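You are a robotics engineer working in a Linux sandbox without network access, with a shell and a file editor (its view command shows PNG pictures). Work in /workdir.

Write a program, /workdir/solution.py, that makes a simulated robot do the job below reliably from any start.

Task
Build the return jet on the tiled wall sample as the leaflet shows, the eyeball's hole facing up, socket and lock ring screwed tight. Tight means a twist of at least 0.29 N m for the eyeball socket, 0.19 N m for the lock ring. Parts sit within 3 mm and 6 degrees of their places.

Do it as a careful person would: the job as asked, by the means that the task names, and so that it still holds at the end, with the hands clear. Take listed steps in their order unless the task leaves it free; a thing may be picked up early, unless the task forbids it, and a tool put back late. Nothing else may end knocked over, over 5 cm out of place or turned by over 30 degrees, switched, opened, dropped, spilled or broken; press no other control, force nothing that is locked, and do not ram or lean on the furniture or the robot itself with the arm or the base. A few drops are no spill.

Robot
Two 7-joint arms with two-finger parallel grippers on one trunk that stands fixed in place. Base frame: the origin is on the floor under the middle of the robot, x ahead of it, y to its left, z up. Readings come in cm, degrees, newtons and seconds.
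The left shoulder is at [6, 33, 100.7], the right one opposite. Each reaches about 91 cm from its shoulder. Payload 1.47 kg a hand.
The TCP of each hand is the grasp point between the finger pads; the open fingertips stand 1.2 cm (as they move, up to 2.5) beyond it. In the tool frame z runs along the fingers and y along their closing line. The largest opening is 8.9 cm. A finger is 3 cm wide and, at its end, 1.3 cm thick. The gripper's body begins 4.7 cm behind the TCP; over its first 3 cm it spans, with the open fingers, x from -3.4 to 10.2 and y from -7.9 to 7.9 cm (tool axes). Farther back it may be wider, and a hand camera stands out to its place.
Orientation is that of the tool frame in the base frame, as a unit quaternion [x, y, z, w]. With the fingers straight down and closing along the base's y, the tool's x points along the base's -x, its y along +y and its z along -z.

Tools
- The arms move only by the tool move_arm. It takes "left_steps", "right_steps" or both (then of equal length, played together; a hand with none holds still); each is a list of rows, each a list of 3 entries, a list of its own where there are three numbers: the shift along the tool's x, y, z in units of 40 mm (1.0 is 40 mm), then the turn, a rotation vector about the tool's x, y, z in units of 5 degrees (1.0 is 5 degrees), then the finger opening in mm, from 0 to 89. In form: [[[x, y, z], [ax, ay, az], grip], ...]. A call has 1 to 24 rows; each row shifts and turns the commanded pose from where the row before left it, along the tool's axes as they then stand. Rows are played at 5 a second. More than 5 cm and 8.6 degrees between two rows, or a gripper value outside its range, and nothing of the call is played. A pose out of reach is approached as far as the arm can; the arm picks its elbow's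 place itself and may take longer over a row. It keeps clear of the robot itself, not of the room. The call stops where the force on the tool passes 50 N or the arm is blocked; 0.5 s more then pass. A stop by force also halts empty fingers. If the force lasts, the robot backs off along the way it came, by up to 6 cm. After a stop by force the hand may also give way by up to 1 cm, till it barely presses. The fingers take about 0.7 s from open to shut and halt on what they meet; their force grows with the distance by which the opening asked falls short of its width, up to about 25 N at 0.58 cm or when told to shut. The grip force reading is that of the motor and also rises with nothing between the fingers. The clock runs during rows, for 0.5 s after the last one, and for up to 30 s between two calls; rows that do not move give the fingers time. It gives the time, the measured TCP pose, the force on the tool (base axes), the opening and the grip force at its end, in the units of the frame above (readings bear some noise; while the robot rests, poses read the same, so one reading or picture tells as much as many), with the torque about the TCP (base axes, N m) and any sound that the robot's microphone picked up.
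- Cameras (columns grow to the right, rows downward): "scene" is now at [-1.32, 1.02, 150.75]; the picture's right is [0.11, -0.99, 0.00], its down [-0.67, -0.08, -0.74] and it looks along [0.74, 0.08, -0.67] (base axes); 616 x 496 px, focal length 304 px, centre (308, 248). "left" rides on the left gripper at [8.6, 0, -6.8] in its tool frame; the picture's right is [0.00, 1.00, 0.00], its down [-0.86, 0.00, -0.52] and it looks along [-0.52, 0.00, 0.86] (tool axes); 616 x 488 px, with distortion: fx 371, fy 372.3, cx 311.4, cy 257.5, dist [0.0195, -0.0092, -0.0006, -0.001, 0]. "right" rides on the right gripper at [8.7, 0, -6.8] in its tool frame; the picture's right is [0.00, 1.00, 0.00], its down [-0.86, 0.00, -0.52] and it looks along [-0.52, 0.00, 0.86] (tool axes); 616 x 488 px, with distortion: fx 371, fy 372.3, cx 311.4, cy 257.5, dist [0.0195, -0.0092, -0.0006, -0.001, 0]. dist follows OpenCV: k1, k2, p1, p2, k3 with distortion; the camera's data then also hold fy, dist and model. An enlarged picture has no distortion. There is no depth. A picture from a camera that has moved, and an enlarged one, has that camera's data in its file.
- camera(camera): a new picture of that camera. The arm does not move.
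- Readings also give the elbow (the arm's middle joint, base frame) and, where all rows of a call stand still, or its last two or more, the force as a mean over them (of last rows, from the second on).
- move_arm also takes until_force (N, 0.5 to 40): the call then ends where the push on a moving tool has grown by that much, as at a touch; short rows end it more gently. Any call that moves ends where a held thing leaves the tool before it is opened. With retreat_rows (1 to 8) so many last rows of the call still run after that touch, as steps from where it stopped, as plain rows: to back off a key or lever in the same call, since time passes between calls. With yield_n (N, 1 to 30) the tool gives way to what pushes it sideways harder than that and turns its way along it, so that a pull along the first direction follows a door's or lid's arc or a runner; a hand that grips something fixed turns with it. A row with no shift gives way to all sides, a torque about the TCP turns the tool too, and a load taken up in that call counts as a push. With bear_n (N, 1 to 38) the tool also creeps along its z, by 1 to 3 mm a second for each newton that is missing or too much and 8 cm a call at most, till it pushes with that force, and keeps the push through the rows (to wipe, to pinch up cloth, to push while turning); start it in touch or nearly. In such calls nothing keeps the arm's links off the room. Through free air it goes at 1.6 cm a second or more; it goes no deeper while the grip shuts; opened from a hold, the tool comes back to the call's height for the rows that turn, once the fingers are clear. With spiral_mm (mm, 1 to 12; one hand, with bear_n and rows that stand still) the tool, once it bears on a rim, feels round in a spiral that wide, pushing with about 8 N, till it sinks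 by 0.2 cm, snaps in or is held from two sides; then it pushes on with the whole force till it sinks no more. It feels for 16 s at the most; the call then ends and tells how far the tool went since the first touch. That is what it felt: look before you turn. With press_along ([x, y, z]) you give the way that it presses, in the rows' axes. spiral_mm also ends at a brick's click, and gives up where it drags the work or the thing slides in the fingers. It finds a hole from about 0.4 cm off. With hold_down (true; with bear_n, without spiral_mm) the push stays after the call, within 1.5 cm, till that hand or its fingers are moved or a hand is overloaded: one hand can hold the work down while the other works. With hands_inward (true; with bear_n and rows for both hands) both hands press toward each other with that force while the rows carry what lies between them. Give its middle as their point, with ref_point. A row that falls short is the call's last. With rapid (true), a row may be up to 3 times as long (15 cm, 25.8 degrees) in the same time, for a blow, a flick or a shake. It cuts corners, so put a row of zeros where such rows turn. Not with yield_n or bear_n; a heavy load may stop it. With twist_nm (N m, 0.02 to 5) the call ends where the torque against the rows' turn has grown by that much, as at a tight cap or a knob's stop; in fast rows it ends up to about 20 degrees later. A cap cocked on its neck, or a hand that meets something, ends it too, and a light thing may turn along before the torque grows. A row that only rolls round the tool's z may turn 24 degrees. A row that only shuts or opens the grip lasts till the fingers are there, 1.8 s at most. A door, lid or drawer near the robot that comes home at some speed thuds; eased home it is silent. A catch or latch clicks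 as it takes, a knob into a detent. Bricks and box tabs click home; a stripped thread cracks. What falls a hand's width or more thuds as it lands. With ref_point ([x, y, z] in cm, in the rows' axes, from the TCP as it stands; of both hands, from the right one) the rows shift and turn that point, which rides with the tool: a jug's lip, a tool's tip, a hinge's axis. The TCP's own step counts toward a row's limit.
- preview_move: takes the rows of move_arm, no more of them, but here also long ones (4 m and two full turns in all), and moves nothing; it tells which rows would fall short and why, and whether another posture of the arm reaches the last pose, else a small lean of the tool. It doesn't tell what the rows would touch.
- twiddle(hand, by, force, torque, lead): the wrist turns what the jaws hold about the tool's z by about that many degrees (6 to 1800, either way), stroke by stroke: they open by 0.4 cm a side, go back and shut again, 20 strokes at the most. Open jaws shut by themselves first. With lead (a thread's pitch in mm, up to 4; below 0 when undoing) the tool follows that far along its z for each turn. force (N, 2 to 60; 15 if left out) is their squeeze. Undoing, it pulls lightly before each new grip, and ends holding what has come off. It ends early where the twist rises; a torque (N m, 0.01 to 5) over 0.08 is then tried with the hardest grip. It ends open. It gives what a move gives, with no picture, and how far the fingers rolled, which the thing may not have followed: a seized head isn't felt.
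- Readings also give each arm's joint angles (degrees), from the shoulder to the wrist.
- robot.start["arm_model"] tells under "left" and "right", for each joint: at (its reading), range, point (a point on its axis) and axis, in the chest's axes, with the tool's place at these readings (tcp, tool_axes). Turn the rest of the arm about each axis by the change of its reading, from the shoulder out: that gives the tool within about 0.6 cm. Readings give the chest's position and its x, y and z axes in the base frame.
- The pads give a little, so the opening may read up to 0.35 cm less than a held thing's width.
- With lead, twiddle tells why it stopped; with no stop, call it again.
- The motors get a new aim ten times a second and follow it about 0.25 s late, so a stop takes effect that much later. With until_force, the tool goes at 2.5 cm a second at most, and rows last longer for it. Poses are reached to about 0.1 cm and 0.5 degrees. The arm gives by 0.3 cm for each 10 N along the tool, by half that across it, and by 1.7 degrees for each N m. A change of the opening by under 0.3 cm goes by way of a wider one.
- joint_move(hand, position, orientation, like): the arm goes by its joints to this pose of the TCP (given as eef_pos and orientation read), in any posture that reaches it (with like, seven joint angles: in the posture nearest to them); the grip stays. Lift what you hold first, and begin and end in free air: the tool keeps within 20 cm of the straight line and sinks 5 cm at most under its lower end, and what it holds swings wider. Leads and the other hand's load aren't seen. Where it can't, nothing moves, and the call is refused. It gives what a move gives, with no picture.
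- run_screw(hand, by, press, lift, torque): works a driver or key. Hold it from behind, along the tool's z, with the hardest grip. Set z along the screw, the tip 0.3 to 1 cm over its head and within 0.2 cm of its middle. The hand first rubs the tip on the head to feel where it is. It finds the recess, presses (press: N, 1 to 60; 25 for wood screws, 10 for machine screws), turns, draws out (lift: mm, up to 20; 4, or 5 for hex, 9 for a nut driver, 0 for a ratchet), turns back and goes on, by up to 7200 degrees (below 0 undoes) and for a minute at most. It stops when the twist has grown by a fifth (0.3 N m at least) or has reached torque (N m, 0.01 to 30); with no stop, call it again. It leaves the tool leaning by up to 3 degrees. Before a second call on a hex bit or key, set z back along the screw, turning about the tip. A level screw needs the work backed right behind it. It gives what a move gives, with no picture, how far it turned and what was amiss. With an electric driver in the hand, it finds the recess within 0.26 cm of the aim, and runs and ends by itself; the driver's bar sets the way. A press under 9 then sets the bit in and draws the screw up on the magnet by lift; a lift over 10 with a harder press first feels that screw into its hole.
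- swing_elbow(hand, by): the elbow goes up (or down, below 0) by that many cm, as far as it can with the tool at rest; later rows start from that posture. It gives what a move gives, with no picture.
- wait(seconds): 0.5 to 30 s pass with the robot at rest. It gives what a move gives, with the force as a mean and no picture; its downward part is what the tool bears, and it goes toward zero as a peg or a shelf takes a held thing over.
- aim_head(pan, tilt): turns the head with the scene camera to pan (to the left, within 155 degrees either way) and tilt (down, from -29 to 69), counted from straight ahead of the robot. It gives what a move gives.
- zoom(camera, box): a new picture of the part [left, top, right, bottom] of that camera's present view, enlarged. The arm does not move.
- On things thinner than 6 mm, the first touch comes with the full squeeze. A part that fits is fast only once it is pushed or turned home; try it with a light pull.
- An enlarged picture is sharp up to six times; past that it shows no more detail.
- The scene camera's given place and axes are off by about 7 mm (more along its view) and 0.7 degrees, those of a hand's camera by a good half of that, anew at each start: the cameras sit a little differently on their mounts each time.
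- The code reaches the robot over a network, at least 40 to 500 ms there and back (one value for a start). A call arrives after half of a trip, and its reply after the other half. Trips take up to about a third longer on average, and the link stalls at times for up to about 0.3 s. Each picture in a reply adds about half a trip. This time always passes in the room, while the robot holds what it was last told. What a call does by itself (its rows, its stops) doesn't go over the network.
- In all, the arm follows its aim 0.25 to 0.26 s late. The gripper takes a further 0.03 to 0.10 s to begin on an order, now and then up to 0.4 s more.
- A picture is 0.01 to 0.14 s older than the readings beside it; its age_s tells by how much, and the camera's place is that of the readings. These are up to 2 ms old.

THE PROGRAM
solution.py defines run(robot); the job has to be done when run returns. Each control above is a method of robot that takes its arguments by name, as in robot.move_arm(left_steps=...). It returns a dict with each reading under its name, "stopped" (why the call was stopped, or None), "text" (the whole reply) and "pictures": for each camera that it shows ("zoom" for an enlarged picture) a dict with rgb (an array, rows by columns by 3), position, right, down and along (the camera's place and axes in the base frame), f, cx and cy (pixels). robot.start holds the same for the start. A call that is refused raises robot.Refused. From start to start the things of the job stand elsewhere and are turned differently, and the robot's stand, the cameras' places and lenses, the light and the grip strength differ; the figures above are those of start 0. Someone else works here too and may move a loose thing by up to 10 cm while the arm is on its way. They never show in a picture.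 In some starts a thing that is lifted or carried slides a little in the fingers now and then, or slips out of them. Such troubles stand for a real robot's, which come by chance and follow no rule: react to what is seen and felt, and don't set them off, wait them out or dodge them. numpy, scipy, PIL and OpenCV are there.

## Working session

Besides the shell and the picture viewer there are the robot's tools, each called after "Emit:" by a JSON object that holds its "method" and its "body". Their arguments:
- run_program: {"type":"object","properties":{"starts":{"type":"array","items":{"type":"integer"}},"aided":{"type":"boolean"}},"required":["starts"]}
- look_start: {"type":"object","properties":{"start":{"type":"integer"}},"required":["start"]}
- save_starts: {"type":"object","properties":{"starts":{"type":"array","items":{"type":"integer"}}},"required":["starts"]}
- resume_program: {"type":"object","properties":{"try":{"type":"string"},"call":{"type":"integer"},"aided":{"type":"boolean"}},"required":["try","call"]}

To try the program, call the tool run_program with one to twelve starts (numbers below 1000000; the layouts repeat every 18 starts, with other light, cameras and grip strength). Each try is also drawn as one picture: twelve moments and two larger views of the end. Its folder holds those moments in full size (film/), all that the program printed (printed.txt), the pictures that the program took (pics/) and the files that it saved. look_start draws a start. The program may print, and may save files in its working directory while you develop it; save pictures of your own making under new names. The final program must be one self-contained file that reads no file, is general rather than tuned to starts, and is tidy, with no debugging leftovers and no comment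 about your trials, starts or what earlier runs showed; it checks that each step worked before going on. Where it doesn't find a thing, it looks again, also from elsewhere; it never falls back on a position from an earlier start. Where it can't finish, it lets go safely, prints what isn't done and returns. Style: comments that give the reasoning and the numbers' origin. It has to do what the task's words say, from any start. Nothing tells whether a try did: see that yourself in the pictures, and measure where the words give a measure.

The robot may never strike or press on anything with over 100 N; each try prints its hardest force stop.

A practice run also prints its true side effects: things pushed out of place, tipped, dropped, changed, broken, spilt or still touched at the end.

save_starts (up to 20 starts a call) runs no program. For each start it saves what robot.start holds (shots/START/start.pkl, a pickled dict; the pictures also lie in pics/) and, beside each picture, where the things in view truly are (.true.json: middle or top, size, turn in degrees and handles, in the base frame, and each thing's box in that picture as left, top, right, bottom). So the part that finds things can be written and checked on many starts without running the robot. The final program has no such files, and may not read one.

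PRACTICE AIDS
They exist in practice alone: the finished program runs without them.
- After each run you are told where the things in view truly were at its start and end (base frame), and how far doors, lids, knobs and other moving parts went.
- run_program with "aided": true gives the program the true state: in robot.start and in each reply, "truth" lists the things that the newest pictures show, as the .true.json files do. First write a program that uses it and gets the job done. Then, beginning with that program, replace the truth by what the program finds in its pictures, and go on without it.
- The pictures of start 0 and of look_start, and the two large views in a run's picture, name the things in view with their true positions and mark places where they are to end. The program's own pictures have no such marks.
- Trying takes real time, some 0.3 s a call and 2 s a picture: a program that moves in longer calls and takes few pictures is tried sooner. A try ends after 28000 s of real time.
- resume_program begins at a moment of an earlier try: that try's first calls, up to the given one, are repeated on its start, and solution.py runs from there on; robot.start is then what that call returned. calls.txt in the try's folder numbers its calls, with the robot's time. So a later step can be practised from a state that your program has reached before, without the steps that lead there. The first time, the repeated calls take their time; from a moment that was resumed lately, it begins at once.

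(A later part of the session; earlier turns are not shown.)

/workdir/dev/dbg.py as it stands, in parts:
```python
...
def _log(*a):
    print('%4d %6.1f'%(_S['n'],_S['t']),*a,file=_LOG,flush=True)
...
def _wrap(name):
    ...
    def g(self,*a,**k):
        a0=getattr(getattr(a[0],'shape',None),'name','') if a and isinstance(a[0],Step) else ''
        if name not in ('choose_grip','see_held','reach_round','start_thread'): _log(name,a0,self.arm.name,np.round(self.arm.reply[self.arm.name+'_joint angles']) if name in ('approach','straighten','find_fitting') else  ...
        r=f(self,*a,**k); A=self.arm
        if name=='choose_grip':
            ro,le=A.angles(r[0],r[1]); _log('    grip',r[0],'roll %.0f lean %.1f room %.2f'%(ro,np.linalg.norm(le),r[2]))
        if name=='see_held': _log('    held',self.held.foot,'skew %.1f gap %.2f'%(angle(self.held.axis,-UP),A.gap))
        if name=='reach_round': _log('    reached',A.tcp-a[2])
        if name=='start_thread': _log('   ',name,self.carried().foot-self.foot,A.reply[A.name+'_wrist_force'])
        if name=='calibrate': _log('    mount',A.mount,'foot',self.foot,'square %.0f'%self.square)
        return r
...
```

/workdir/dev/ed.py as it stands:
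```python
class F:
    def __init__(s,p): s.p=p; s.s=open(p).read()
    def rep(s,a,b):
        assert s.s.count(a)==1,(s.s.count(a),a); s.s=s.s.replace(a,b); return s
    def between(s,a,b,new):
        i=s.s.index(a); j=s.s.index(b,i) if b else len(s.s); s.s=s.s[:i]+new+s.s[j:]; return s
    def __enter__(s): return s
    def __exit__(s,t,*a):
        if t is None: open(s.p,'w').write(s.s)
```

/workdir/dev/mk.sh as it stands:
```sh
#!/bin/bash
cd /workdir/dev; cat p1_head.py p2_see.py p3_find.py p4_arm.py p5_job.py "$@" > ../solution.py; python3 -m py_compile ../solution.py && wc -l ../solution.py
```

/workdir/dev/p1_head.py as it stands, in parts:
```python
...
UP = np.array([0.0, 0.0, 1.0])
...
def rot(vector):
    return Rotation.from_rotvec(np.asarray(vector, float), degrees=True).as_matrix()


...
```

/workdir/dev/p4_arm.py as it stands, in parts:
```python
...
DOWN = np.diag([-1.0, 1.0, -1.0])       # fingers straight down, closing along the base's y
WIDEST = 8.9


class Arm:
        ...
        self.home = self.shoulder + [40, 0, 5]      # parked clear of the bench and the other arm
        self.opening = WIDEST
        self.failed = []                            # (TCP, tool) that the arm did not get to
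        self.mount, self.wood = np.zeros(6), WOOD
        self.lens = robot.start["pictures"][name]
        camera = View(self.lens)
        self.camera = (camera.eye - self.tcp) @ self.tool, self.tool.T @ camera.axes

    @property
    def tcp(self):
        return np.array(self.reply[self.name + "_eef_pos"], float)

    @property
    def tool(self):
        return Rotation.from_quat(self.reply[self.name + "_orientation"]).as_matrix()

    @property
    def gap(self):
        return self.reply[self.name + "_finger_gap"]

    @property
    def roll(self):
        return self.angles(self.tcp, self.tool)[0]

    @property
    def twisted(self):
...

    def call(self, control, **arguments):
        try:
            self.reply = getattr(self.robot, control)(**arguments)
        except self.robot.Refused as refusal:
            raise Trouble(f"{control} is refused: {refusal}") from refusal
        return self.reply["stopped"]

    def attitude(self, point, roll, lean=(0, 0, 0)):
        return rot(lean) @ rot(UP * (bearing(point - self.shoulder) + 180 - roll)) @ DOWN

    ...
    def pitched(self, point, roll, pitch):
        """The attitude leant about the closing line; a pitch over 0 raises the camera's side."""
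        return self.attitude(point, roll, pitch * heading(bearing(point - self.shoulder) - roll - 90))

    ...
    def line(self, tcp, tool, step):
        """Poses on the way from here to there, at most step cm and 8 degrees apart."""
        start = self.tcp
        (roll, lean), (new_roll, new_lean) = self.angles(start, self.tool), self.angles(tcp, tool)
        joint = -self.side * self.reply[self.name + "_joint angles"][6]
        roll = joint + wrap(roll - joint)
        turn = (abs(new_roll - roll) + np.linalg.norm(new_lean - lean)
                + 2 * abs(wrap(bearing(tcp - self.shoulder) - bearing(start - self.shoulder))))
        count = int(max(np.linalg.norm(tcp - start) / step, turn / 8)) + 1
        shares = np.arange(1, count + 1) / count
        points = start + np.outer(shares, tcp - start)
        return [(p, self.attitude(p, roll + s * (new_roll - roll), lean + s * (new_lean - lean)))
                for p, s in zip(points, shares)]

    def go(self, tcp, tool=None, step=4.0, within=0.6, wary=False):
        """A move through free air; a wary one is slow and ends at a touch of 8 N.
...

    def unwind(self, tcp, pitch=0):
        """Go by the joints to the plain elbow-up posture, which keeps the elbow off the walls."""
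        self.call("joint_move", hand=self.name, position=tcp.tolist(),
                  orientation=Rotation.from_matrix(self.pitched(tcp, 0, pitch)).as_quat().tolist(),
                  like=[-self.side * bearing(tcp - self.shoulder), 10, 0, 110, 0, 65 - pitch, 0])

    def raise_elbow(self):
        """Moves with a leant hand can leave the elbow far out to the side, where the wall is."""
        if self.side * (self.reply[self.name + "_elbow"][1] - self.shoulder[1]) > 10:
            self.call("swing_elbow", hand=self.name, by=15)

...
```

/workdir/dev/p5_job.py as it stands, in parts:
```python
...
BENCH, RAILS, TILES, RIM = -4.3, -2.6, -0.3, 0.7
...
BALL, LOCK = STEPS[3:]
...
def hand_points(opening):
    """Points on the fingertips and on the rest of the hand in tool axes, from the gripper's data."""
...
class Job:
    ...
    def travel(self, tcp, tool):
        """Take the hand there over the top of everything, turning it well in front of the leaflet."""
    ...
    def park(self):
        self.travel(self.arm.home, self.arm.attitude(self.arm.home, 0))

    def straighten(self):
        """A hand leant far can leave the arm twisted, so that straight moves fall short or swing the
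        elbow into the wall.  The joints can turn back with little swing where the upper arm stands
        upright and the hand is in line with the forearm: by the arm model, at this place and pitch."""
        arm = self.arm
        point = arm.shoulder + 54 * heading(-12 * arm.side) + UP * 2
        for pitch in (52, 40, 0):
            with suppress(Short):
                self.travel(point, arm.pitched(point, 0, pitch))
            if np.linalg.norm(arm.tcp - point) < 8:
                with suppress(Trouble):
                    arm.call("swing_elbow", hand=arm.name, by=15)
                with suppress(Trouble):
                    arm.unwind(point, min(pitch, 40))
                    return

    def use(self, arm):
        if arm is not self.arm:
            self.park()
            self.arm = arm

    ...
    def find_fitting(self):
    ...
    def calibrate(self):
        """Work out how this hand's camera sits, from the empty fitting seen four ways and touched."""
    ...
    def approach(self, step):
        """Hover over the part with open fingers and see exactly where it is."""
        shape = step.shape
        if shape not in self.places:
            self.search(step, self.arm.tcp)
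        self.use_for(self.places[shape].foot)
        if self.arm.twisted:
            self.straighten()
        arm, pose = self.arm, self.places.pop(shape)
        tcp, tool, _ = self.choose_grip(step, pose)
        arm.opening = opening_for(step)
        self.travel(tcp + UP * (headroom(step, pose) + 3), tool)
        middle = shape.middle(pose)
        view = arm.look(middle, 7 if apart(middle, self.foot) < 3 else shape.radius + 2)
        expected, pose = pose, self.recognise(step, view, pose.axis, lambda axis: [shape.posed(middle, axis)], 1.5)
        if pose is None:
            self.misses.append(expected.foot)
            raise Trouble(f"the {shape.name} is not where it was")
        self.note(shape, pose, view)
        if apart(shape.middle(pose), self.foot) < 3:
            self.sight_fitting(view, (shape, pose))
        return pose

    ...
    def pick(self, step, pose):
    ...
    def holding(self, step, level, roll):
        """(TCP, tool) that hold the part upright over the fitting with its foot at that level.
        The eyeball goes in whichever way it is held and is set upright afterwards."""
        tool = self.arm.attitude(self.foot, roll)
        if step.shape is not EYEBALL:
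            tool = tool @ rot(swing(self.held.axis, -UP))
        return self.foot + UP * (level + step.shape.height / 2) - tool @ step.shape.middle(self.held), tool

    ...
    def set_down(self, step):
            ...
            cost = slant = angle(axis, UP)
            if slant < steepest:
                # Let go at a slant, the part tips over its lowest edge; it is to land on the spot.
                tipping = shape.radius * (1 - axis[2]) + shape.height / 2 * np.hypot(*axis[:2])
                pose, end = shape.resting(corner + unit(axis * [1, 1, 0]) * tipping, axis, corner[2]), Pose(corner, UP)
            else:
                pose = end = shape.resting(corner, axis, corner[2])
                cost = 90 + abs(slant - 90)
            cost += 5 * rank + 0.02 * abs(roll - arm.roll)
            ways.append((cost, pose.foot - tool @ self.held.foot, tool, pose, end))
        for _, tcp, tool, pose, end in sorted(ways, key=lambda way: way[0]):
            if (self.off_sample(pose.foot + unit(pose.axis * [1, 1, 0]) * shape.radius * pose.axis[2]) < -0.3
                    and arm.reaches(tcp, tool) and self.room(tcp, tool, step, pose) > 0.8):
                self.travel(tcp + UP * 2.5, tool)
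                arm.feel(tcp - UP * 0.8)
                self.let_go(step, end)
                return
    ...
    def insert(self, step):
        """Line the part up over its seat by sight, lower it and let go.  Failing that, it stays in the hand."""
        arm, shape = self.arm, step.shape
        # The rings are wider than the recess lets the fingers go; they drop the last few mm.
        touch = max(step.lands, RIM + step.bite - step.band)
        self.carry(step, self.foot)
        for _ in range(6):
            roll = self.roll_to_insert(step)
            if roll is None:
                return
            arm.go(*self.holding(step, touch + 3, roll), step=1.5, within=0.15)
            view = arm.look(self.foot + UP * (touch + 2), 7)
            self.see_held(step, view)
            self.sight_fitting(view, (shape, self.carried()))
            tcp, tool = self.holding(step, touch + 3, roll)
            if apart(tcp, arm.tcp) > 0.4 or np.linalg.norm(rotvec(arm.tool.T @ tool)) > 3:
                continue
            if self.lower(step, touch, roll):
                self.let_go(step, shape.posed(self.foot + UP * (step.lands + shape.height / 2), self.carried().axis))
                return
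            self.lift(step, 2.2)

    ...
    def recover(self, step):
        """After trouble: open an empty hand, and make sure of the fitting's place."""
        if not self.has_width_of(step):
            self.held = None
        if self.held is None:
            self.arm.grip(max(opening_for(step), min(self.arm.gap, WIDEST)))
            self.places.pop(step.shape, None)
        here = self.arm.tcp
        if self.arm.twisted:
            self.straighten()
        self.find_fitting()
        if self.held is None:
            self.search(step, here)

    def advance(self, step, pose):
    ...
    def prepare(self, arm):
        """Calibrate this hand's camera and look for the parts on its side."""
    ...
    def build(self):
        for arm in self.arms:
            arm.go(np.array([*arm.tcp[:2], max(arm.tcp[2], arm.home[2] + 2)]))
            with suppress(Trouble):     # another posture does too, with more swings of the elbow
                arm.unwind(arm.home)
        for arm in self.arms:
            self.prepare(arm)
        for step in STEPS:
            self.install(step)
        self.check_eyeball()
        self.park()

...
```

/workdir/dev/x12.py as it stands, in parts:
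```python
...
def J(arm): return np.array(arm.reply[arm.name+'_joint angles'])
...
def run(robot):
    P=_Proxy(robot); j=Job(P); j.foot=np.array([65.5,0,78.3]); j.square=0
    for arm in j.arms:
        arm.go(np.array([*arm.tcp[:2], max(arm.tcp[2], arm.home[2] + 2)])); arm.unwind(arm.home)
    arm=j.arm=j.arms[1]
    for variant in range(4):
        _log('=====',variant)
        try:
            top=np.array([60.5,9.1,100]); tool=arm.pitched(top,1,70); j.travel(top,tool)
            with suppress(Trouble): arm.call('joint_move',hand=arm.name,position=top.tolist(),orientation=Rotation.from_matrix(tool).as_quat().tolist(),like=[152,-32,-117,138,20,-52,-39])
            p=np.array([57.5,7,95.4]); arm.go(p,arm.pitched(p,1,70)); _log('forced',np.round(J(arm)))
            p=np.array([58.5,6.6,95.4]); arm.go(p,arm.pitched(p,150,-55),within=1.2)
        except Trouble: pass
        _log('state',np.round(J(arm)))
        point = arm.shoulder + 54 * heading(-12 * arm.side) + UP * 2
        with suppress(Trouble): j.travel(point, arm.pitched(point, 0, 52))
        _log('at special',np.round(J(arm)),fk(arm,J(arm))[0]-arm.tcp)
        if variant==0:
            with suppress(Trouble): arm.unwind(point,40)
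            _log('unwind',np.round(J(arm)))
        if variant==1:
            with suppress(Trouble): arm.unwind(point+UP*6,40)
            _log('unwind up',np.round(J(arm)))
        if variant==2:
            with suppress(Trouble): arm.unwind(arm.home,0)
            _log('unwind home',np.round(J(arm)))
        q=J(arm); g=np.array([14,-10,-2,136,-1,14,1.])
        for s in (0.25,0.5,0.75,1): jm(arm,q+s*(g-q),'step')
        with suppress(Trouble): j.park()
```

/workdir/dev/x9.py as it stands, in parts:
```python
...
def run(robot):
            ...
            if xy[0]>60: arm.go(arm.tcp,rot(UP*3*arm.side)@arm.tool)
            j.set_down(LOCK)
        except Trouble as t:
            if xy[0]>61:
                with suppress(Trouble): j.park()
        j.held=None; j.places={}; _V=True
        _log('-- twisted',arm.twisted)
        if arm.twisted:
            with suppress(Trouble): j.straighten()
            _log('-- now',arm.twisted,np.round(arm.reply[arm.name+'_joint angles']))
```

```bash
cd /workdir/dev; python3 - <<'EOF'
from ed import F
with F('x12.py') as f:
    f.rep("    arm=j.arm=j.arms[1]\n","""    arm=j.arm=j.arms[0]; j.prepare(arm); j.pick(LOCK,j.approach(LOCK))
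""")
    f.rep("top=np.array([60.5,9.1,100]); tool=arm.pitched(top,1,70)","top=np.array([60.5,-9.1,100]); tool=arm.pitched(top,-1,70)")
    f.rep("p=np.array([57.5,7,95.4]); arm.go(p,arm.pitched(p,1,70))","p=np.array([57.5,-7,95.4]); arm.go(p,arm.pitched(p,-1,70))")
    f.rep("p=np.array([58.5,6.6,95.4]); arm.go(p,arm.pitched(p,150,-55),within=1.2)","p=np.array([58.5,-6.6,95.4]); arm.go(p,arm.pitched(p,-150,-55),within=1.2)")
    f.rep("        if variant==0:\n","        if variant in (0,2,3): arm.call('swing_elbow',hand=arm.name,by=15); _log('swung',np.round(J(arm)))\n        if variant==0:\n")
    f.rep("arm.unwind(point+UP*6,40)","arm.unwind(point,40)")
    f.rep("for s in (0.25,0.5,0.75,1): jm","for s in (0.25,0.5,0.75,1) if arm.twisted else (): jm")
    f.rep("        with suppress(Trouble): j.park()\n","        _log('gap',arm.gap)\n")
EOF
./mk.sh dbg.py x12.py
```

```text
1558 ../solution.py
```

Emit:
{"method": "run_program", "body": {"starts": [53], "aided": true}}

```text
start 53: the program ran to its end; ended at 171 s after 89 calls; force stops 0; side effects: jet lock is still touched; picture: runs/047_start53/film.png
truly, at the start (base frame, cm): rubber gasket middle [61.4, 23.4, 75.9], turned -95.0 degrees; face ring middle [74.7, 21.4, 74.5], turned -110.0 degrees; jet eyeball middle [67.3, -17.4, 75.4], turned -107.0 degrees; eyeball socket middle [53.7, -21.9, 76.2], turned -96.0 degrees; lock ring middle [71.4, -28.2, 75.1], turned -106.0 degrees; tiled wall sample middle [65.5, 0.0, 76.5], turned -90.0 degrees; gasket rest middle [61.4, 23.4, 74.8], turned -95.0 degrees
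truly, at the end (base frame, cm): rubber gasket middle [61.4, 23.4, 75.9], turned -95.0 degrees; face ring middle [74.7, 21.4, 74.5], turned -110.0 degrees; jet eyeball middle [67.3, -17.4, 75.4], turned -107.0 degrees; eyeball socket middle [53.7, -21.9, 76.2], turned -96.0 degrees; lock ring middle [59.8, -21.6, 101.6], turned -168.0 degrees; tiled wall sample middle [65.5, 0.0, 76.5], turned -90.0 degrees; gasket rest middle [61.4, 23.4, 74.8], turned -95.0 degrees
```

```bash
cd /workdir/runs/047_start53; awk '/=====/{f=1} f' log.txt | grep -v -E "    elbow|letgo|grip|set_down|stop move" | cut -c12-170 | sed 's/  */ /g;s/(\[.*//' | head -100
```

```text
 ===== 0
 !! TROUBLE joint_move is refused: it found no way there; nothing moved 
 forced [-23. 30. 58. 144. 13. -55. -31.]
 state [ 109. 44. -75. 130. 46. -2. -169.]
 at special [ 127. 24. -111. 135. 86. 12. -67.] [-0.01 0.03 0.02]
 swung [ 146. 13. -126. 136. 75. 1. -62.]
 !! TROUBLE joint_move is refused: it found no way there; nothing moved 
 unwind [ 146. 13. -126. 136. 75. 1. -62.]
 step True [113. 7. -95. 136. 56. 4. -46.] -> [113. 7. -95. 136. 56. 4. -46.] [ 59.47 -21.36 96.09]
 step True [ 80. 2. -64. 136. 37. 7. -30.] -> [ 83. 2. -67. 136. 38. 8. -31.] [ 59.28 -20.56 94.24]
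 step True [ 47. -4. -33. 136. 18. 11. -15.] -> [ 53. -5. -39. 136. 17. 11. -14.] [ 59.23 -20.43 97.53]
 step True [ 14. -10. -2. 136. -1. 14. 1.] -> [ 17. -10. -5. 136. -2. 14. 2.] [ 58.81 -21.72 102.65]
 gap 5.77
 ===== 1
 !! TROUBLE joint_move is refused: it found no way there; nothing moved 
 forced [ 73. 29. -54. 143. -16. -56. 30.]
 state [101. 25. -78. 126. -73. 6. -71.]
 at special [ 60. -14. -56. 136. -76. 2. 63.] [0. 0.07 0.07]
 unwind up [ 17. -10. -5. 136. -3. 14. 2.]
 gap 5.77
 ===== 2
 !! TROUBLE joint_move is refused: it found no way there; nothing moved 
 forced [ 75. 30. -58. 143. -17. -55. 31.]
 state [101. 23. -78. 126. -77. 8. -68.]
 at special [ 76. -22. -68. 135. -86. 10. 68.] [-0.04 0.1 0.02]
 swung [ 56. -12. -52. 136. -73. 0. 62.]
 unwind home [ 1. -16. -1. 118. -0. 77. 0.]
 gap 5.77
 ===== 3
 forced [ 151. -36. -114. 143. 17. -56. -40.]
 !! TROUBLE the right hand does not get to [58.5 -6.6 95.4] 
 state [ 175. -26. -125. 128. 62. -51. -176.]
 at special [ 110. -26. -74. 126. 93. -34. -100.] [-0.01 -0.04 0.01]
 swung [ 103. -16. -72. 125. 102. -26. -103.]
 step True [ 81. -15. -54. 128. 76. -16. -77.] -> [ 84. -16. -56. 127. 80. -17. -82.] [ 62.12 -21.81 109.96]
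 step True [ 58. -13. -37. 131. 50. -6. -51.] -> [ 58. -13. -36. 130. 52. -6. -53.] [ 62.43 -20.04 112.61]
 step True [ 36. -12. -19. 133. 25. 4. -25.] -> [ 33. -11. -16. 133. 29. 4. -28.] [ 61.14 -19.14 109.49]
 step True [ 14. -10. -2. 136. -1. 14. 1.] -> [ 12. -10. -0. 136. 1. 14. -0.] [ 58.85 -21.76 102.57]
 gap 5.77
```

```bash
cd /workdir/dev; cat > e13.py <<'EOF'
from ed import F
with F('p5_job.py') as f:
    f.between("    def straighten(self):","    def use(self, arm):",
'''    def straighten(self):
        """A hand leant far can leave the arm twisted, so that straight moves fall short or swing the
        elbow into the wall.  The joints turn back with the least swing of the hand where the upper
        arm stands upright and the wrist is straight, which is high over the bench."""
        arm = self.arm
        with suppress(Short):
            self.travel(*arm.pose_at([12, -10, 0, 136, 0, 2, 0]))
        with suppress(Trouble):
            arm.call("swing_elbow", hand=arm.name, by=15)
        # In four stages, as one long move may be refused with a part in the hand.
        for joints in np.linspace(arm.joints, [12, -10, 0, 136, 0, 25, 0], 5)[1:]:
            tcp, tool = arm.pose_at(joints)
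            arm.by_joints(np.array([*tcp[:2], max(tcp[2], self.foot[2] + 15)]), tool, joints)

''')
    f.rep("cost += 5 * rank + 0.02 * abs(roll - arm.roll)","cost += 5 * rank + 0.12 * abs(roll - arm.roll)")
    f.rep("arm.unwind(arm.home)","arm.by_joints(arm.home, arm.attitude(arm.home, 0), PLAIN)")
    f.rep("            with suppress(Trouble):     # another posture does too, with more swings of the elbow\n","            with suppress(Trouble):     # if refused, the arm is straightened later, where it needs it\n")
with F('p4_arm.py') as f:
    f.between("    def unwind(self, tcp, pitch=0):","    def raise_elbow(self):",
'''    def pose_at(self, joints):
        """(TCP, tool) at these joint angles, by the arm model."""
        model = self.robot.start["arm_model"][self.name]
        tcp, tool = np.array(model["tcp"]), np.transpose(model["tool_axes"])
        for to, at, point, axis in reversed(list(zip(joints, model["at"], model["point"], model["axis"]))):
            turn = rot(np.multiply(axis, to - at))
            tcp, tool = point + turn @ (tcp - point), turn @ tool
        return tcp + self.robot.start["chest position"], tool

    def by_joints(self, tcp, tool, like):
        self.call("joint_move", hand=self.name, position=tcp.tolist(),
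                  orientation=Rotation.from_matrix(tool).as_quat().tolist(), like=[float(a) for a in like])

''')
    f.between("    @property\n    def twisted(self):","    def call(self, control",
'''    @property
    def joints(self):
        return self.reply[self.name + "_joint angles"]

    @property
    def twisted(self):
        """In the plain posture the upper arm's and forearm's rolls are near 0 and the wrist is bent down."""
        return abs(self.joints[2]) > 70 or abs(self.joints[4]) > 100 or self.joints[5] < 0

''')
    f.rep('''self.reply[self.name + "_joint angles"][6]''','''self.joints[6]''')
    f.rep("WIDEST = 8.9\n","WIDEST = 8.9\nPLAIN = (0, 25, 0, 95, 0, 60, 0)        # joint angles with the elbow up, which keeps it off the walls\n")
EOF
python3 e13.py; grep -n "unwind" p*.py; python3 - <<'EOF'
from ed import F
with F('x12.py') as f:
    f.between("        point = arm.shoulder + 54","        _log('gap',arm.gap)","        with suppress(Trouble): j.straighten()\n        _log('now',np.round(J(arm)),arm.tcp)\n")
    f.rep("arm.unwind(arm.home)\n    arm=","arm.by_joints(arm.home,arm.attitude(arm.home,0),PLAIN)\n    arm=")
    f.rep("range(4):","range(8):")
    f.rep("        _log('state',","        if variant%2:\n            with suppress(Trouble): j.park()\n        _log('state',")
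EOF
./mk.sh dbg.py x12.py
```

```text
1556 ../solution.py
```

Emit:
{"method": "run_program", "body": {"starts": [53], "aided": true}}

```text
start 53: the program ran to its end; ended at 324 s after 172 calls; force stops 0; side effects: jet lock is still touched; picture: runs/048_start53/film.png
truly, at the start (base frame, cm): rubber gasket middle [61.4, 23.4, 75.9], turned -95.0 degrees; face ring middle [74.7, 21.4, 74.5], turned -110.0 degrees; jet eyeball middle [67.3, -17.4, 75.4], turned -107.0 degrees; eyeball socket middle [53.7, -21.9, 76.2], turned -96.0 degrees; lock ring middle [71.4, -28.2, 75.1], turned -106.0 degrees; tiled wall sample middle [65.5, 0.0, 76.5], turned -90.0 degrees; gasket rest middle [61.4, 23.4, 74.8], turned -95.0 degrees
truly, at the end (base frame, cm): rubber gasket middle [61.4, 23.4, 75.9], turned -95.0 degrees; face ring middle [74.7, 21.4, 74.5], turned -110.0 degrees; jet eyeball middle [67.3, -17.4, 75.4], turned -107.0 degrees; eyeball socket middle [53.7, -21.9, 76.2], turned -96.0 degrees; lock ring middle [56.8, -22.3, 97.7], turned -168.0 degrees; tiled wall sample middle [65.5, 0.0, 76.5], turned -90.0 degrees; gasket rest middle [61.4, 23.4, 74.8], turned -95.0 degrees
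```

```bash
cd /workdir/runs/048_start53; awk '/=====/{f=1} f' log.txt | grep -v -E "    elbow|letgo|grip|set_down|stop move|straighten" | cut -c12-170 | sed 's/  */ /g;s/(\[.*//' | head -100
```

```text
 ===== 0
 !! TROUBLE joint_move is refused: it found no way there; nothing moved 
 forced [-25. 32. 60. 143. 14. -54. -34.]
 state [ 110. 45. -76. 130. 51. -0. -173.]
 now [ 14. -10. -2. 136. -0. 25. 0.] [ 55.86 -22.42 98.67]
 gap 5.79
 ===== 1
 forced [ 152. -35. -115. 143. 17. -56. -39.]
 !! TROUBLE the right hand does not get to [58.5 -6.6 95.4] 
 state [ 136. -24. -117. 85. 159. -84. -161.]
 now [ 17. -10. -5. 136. -2. 25. 1.] [ 55.78 -22.39 98.67]
 gap 5.79
 ===== 2
 forced [ 152. -36. -115. 143. 17. -56. -39.]
 !! TROUBLE the right hand does not get to [58.5 -6.6 95.4] 
 state [ 175. -27. -125. 127. 62. -51. -175.]
 now [ 13. -10. -1. 136. -1. 25. 1.] [ 55.82 -22.39 98.69]
 gap 5.79
 ===== 3
 !! TROUBLE joint_move is refused: it found no way there; nothing moved 
 forced [ 70. 27. -51. 143. -14. -54. 26.]
 state [ 131. 22. -139. 118. 14. 79. -13.]
 now [ 16. -10. -4. 136. -1. 25. 1.] [ 55.81 -22.41 98.68]
 gap 5.79
 ===== 4
 forced [ 152. -35. -115. 143. 16. -56. -38.]
 !! TROUBLE the right hand does not get to [58.5 -6.6 95.4] 
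 state [ 175. -27. -125. 128. 63. -51. -175.]
 now [ 16. -10. -4. 136. -2. 25. 1.] [ 55.87 -22.43 98.71]
 gap 5.79
 ===== 5
 forced [ 152. -35. -115. 143. 17. -55. -39.]
 !! TROUBLE the right hand does not get to [58.5 -6.6 95.4] 
 state [ 139. -22. -122. 84. 161. -84. -163.]
 now [ 12. -10. -0. 136. -0. 25. 0.] [ 55.84 -22.42 98.66]
 gap 5.79
 ===== 6
 forced [ 152. -36. -116. 143. 15. -55. -38.]
 !! TROUBLE the right hand does not get to [58.5 -6.6 95.4] 
 state [ 175. -27. -125. 128. 62. -51. -175.]
 now [ 12. -10. -0. 136. 0. 25. -0.] [ 55.77 -22.4 98.66]
 gap 5.79
 ===== 7
 forced [ 151. -36. -114. 143. 16. -55. -39.]
 !! TROUBLE the right hand does not get to [58.5 -6.6 95.4] 
 state [ 139. -22. -122. 84. 161. -84. -163.]
 now [ 12. -10. -1. 136. 0. 25. -0.] [ 55.82 -22.47 98.68]
 gap 5.79
```

```bash
cd /workdir/dev; python3 - <<'EOF'
from ed import F
with F('p5_job.py') as f:
    f.rep('''        arm = self.arm
        with suppress(Short):
            self.travel(*arm.pose_at(''','''        arm = self.arm
        if not arm.twisted:
            return
        with suppress(Short):
            self.travel(*arm.pose_at(''')
    f.rep('''        if self.arm.twisted:
            self.straighten()
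        self.find_fitting()
''','''        self.straighten()
        self.find_fitting()
''')
    f.rep('''        if self.arm.twisted:
            self.straighten()
''','''        self.straighten()
''')
    f.rep('''                self.find_fitting()
                self.calibrate()
''','''                self.find_fitting()
                self.straighten()
                self.calibrate()
''')
with F('dbg.py') as f:
    f.rep("if name not in ('choose_grip',","if name not in ('' if self.arm.twisted else 'straighten','choose_grip',")
EOF
cd ../runs; awk '/install rubber/{f=1} /install face/{f=0} f' 045_start500002/log.txt | grep -v -E "low " | sed 's/(\[.*//' | cut -c1-170| sed 's/  */ /g' | head -50; awk '/install face/{f=1} /install eyeball/{f=0} f' 040_start53/log.txt | grep -B14 -A8 "TROUBLE a move" | grep -v -E "low " | sed 's/(\[.*//' | cut -c1-170| sed 's/  */ /g'
```

```text
 51 84.2 === install rubber gasket
 51 84.2 approach rubber gasket left [ 13. -9. -1. 131. -0. 25. 0.]
 51 84.2 grip [60.6 21.34 76.85] roll 0 lean 0.0 room 2.45
 54 89.3 fit rubber gasket n1 0.83 mid [60.63 21.32 75.8 ] foot z 75.64 tilt 0.2 TRUE [60.6, 21.2, 75.9] z[75.7, 76.1] tilt 0
 54 89.3 fit rubber gasket n1 0.80 mid [60.63 21.31 75.8 ] foot z 75.96 tilt 179.8 TRUE [60.6, 21.2, 75.9] z[75.7, 76.1] tilt 0
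 54 89.3 pick rubber gasket left 
 54 89.3 grip [60.64 21.31 76.85] roll 0 lean 0.0 room 2.45
 58 94.9 reached [-0.03 0.05 -0.03]
 61 98.9 fit rubber gasket n1 0.80 mid [60.56 21.54 80.33] foot z 80.17 tilt 3.4 TRUE [60.6, 21.5, 80.4] z[79.9, 80.9] tilt 3
 61 98.9 held [-0.14 -0.08 1.04] skew 3.4 gap 8.27
 61 98.9 insert rubber gasket left 
 65 105.0 fit rubber gasket n1 0.76 mid [65.39 0.02 82.6 ] foot z 82.44 tilt 5.3 TRUE [65.4, -0.1, 82.7] z[82.0, 83.4] tilt 6
 65 105.0 held [-0.18 -0.08 0.79] skew 8.7 gap 8.16
 65 105.0 fit wall fitting n1 0.89 mid [65.5 0.04 78.62] foot z 78.27 tilt 0.0 
 67 106.9 fit rubber gasket n1 0.77 mid [65.49 0.14 82.58] foot z 82.42 tilt 3.2 TRUE [65.5, 0.1, 82.6] z[82.2, 83.1] tilt 3
 67 106.9 held [-0.19 -0.11 0.64] skew 11.9 gap 8.10
 67 106.9 fit wall fitting n1 0.89 mid [65.49 0.06 78.62] foot z 78.27 tilt 0.0 
 69 108.4 fit rubber gasket n1 0.73 mid [65.47 0.04 82.3 ] foot z 82.14 tilt 0.3 TRUE [65.5, 0.0, 82.4] z[82.1, 82.6] tilt 1
 69 108.4 held [-0.19 -0.12 0.66] skew 11.8 gap 8.10
 69 108.4 fit wall fitting n1 0.90 mid [65.52 0.04 78.62] foot z 78.27 tilt 0.0 
 70 110.5 stop move_arm stopped in row 1 (left hand): the force on the tool changed by as much as was asked; the commanded pose now li
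 70 110.5 !! TROUBLE a move stopped in row 1 (left hand): the force on the tool changed by as much as was asked 
 70 110.5 recover rubber gasket left 
 70 110.5 find_fitting left [20. 55. 10. 61. 3. 66. -5.]
 74 114.4 fit wall fitting n1 0.54 mid [65.5 0.08 78.62] foot z 78.27 tilt 0.0 
 74 114.4 insert rubber gasket left 
 77 118.4 fit rubber gasket n1 0.73 mid [65.59 0.08 82.71] foot z 82.55 tilt 7.9 TRUE [65.6, 0.0, 82.8] z[82.0, 83.7] tilt 8
 77 118.4 held [-0.19 -0.15 0.29] skew 19.3 gap 7.83
 77 118.4 fit wall fitting n1 0.73 mid [65.52 0.05 78.62] foot z 78.27 tilt 0.0 
 79 119.8 fit rubber gasket n1 0.67 mid [65.56 0.03 82.32] foot z 82.16 tilt 0.4 TRUE [65.6, 0.0, 82.4] z[82.2, 82.6] tilt 0
 79 119.8 held [-0.2 -0.12 0.28] skew 19.2 gap 7.83
 79 119.8 fit wall fitting n1 0.79 mid [65.53 0.02 78.62] foot z 78.27 tilt 0.0 
 80 121.6 stop move_arm stopped in row 1 (left hand): the force on the tool changed by as much as was asked; the commanded pose now li
 80 121.6 !! TROUBLE a move stopped in row 1 (left hand): the force on the tool changed by as much as was asked 
 80 121.6 recover rubber gasket left 
 81 122.7 find_fitting left [15. 56. 14. 60. 8. 68. -8.]
 85 126.2 fit wall fitting n1 0.92 mid [65.5 0.06 78.62] foot z 78.27 tilt 0.0 
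 85 126.2 search rubber gasket left 
 85 126.2 survey left 
 89 128.8 fit rubber gasket n2 0.77 mid [65.54 -0.03 78.48] foot z 78.32 tilt 14.9 TRUE [65.6, 0.0, 78.5] z[78.3, 78.7] tilt 0
 89 128.8 fit rubber gasket n2 0.78 mid [65.53 -0.03 78.49] foot z 78.64 tilt 165.1 TRUE [65.6, 0.0, 78.5] z[78.3, 78.7] tilt 0
 89 128.8 approach rubber gasket left [ 22. 7. 10. 112. -2. 28. 2.]
 89 128.8 grip [65.78 -0.2 79.55] roll -11 lean 11.1 room -0.36
 92 133.1 fit rubber gasket n1 0.51 mid [65.69 -0.02 78.4 ] foot z 78.24 tilt 8.4 TRUE [65.6, 0.0, 78.5] z[78.3, 78.7] tilt 0
 92 133.1 fit rubber gasket n1 0.52 mid [65.68 -0.02 78.4 ] foot z 78.56 tilt 171.8 TRUE [65.6, 0.0, 78.5] z[78.3, 78.7] tilt 0
 92 133.1 fit rubber gasket n82 0.66 mid [65.66 0.03 78.61] foot z 78.77 tilt 178.0 TRUE [65.6, 0.0, 78.5] z[78.3, 78.7] tilt 0
 92 133.1 fit wall fitting n1 0.93 mid [65.52 0.06 78.62] foot z 78.27 tilt 0.0 
 92 133.1 press_gasket left 
 95 142.1 stop move_arm stopped in row 13 (left hand): the force on the tool changed by as much as was asked; the commanded pose now l
 94 160.9 survey left 
 98 164.3 fit face ring n1 0.87 mid [78.59 27.59 74.49] foot z 73.98 tilt 0.2 TRUE [78.6, 27.6, 74.5] z[74.0, 75.1] tilt 0
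 98 164.3 fit face ring n1 0.84 mid [78.6 27.6 74.14] foot z 74.65 tilt 179.3 TRUE [78.6, 27.6, 74.5] z[74.0, 75.1] tilt 0
 98 164.3 approach face ring left [ 9. 8. 2. 112. -2. 27. 2.]
 98 164.3 grip [79.01 27.56 75.98] roll -0 lean 30.0 room 2.05
 102 170.7 fit face ring n1 0.92 mid [78.55 27.57 74.51] foot z 74.00 tilt 0.1 TRUE [78.6, 27.6, 74.5] z[74.0, 75.1] tilt 0
 102 170.7 fit face ring n1 0.90 mid [78.55 27.57 74.24] foot z 74.75 tilt 179.2 TRUE [78.6, 27.6, 74.5] z[74.0, 75.1] tilt 0
 102 170.7 pick face ring left 
 102 170.7 grip [78.97 27.54 75.98] roll -0 lean 30.0 room 2.04
 105 176.4 reached [-0.06 -0.05 -0.09]
 108 181.1 fit face ring n1 0.86 mid [78.53 27.43 80.33] foot z 79.82 tilt 0.4 TRUE [78.6, 27.5, 80.4] z[79.8, 80.9] tilt 0
 108 181.1 held [-1.34 0.09 1.59] skew 30.3 gap 8.34
 108 181.1 insert face ring left 
 111 190.0 stop move_arm stopped in row 2 (left hand): the force on the tool changed by as much as was asked; the commanded pose now li
 111 190.0 !! TROUBLE a move stopped in row 2 (left hand): the force on the tool changed by as much as was asked 
 111 190.0 recover face ring left 
 111 190.0 find_fitting left [ 56. 38. -19. 102. -21. 19. 25.]
 115 193.6 fit wall fitting n1 0.54 mid [65.5 -0.07 78.64] foot z 78.29 tilt 0.0 
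 115 193.6 insert face ring left 
 118 197.5 fit face ring n1 0.84 mid [65.61 -0.07 82.47] foot z 81.96 tilt 0.2 TRUE [65.7, 0.0, 82.5] z[81.9, 83.1] tilt 0
 118 197.5 held [-1.3 0.07 1.58] skew 30.0 gap 8.34
 118 197.5 fit wall fitting n1 0.92 mid [65.46 -0.07 78.64] foot z 78.29 tilt 0.0 
 121 200.5 fit face ring n1 0.86 mid [65.48 -0.12 80.26] foot z 79.75 tilt 0.7 TRUE [65.5, -0.1, 80.3] z[79.7, 80.9] tilt 1
```

```bash
cd /workdir/dev; python3 - <<'EOF'
from ed import F
with F('p5_job.py') as f:
    f.rep('''        # The rings are wider than the recess lets the fingers go; they drop the last few mm.
        touch = max(step.lands, RIM + step.bite - step.band)
''','')
    f.rep('''            if roll is None:
                return
            arm.go(*self.holding(step, touch + 3, roll)''','''            if roll is None:
                return
            # The fingers round a wide ring meet the fitting's rim first; the ring drops the rest of the way.
            tcp, tool = self.holding(step, 0, roll)
            touch = max(step.lands, self.foot[2] + RIM - tcp[2] - (hand_points(arm.gap)[0] @ tool[2]).min())
            arm.go(*self.holding(step, touch + 3, roll)''')
EOF
./mk.sh dbg.py; grep -n "def insert" -A26 p5_job.py
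```

```text
1528 ../solution.py
511:    def insert(self, step):
512-        """Line the part up over its seat by sight, lower it and let go.  Failing that, it stays in the hand."""
513-        arm, shape = self.arm, step.shape
514-        self.carry(step, self.foot)
515-        for _ in range(6):
516-            roll = self.roll_to_insert(step)
517-            if roll is None:
518-                return
519-            # The fingers round a wide ring meet the fitting's rim first; the ring drops the rest of the way.
520-            tcp, tool = self.holding(step, 0, roll)
521-            touch = max(step.lands, self.foot[2] + RIM - tcp[2] - (hand_points(arm.gap)[0] @ tool[2]).min())
522-            arm.go(*self.holding(step, touch + 3, roll), step=1.5, within=0.15)
523-            view = arm.look(self.foot + UP * (touch + 2), 7)
524-            self.see_held(step, view)
525-            self.sight_fitting(view, (shape, self.carried()))
526-            tcp, tool = self.holding(step, touch + 3, roll)
527-            if apart(tcp, arm.tcp) > 0.4 or np.linalg.norm(rotvec(arm.tool.T @ tool)) > 3:
528-                continue
529-            if self.lower(step, touch, roll):
530-                self.let_go(step, shape.posed(self.foot + UP * (step.lands + shape.height / 2), self.carried().axis))
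531-                return
532-            self.lift(step, 2.2)
533-
534-    def nudge(self, pose):
535-        """Push a ring that hangs on the rim to the middle, with an open finger level with the rim."""
536-        arm, inward = self.arm, unit((self.foot - pose.foot) * [1, 1, 0])
537-        roll = (bearing(self.foot - arm.shoulder) - bearing(inward)) % 180 - 90
```

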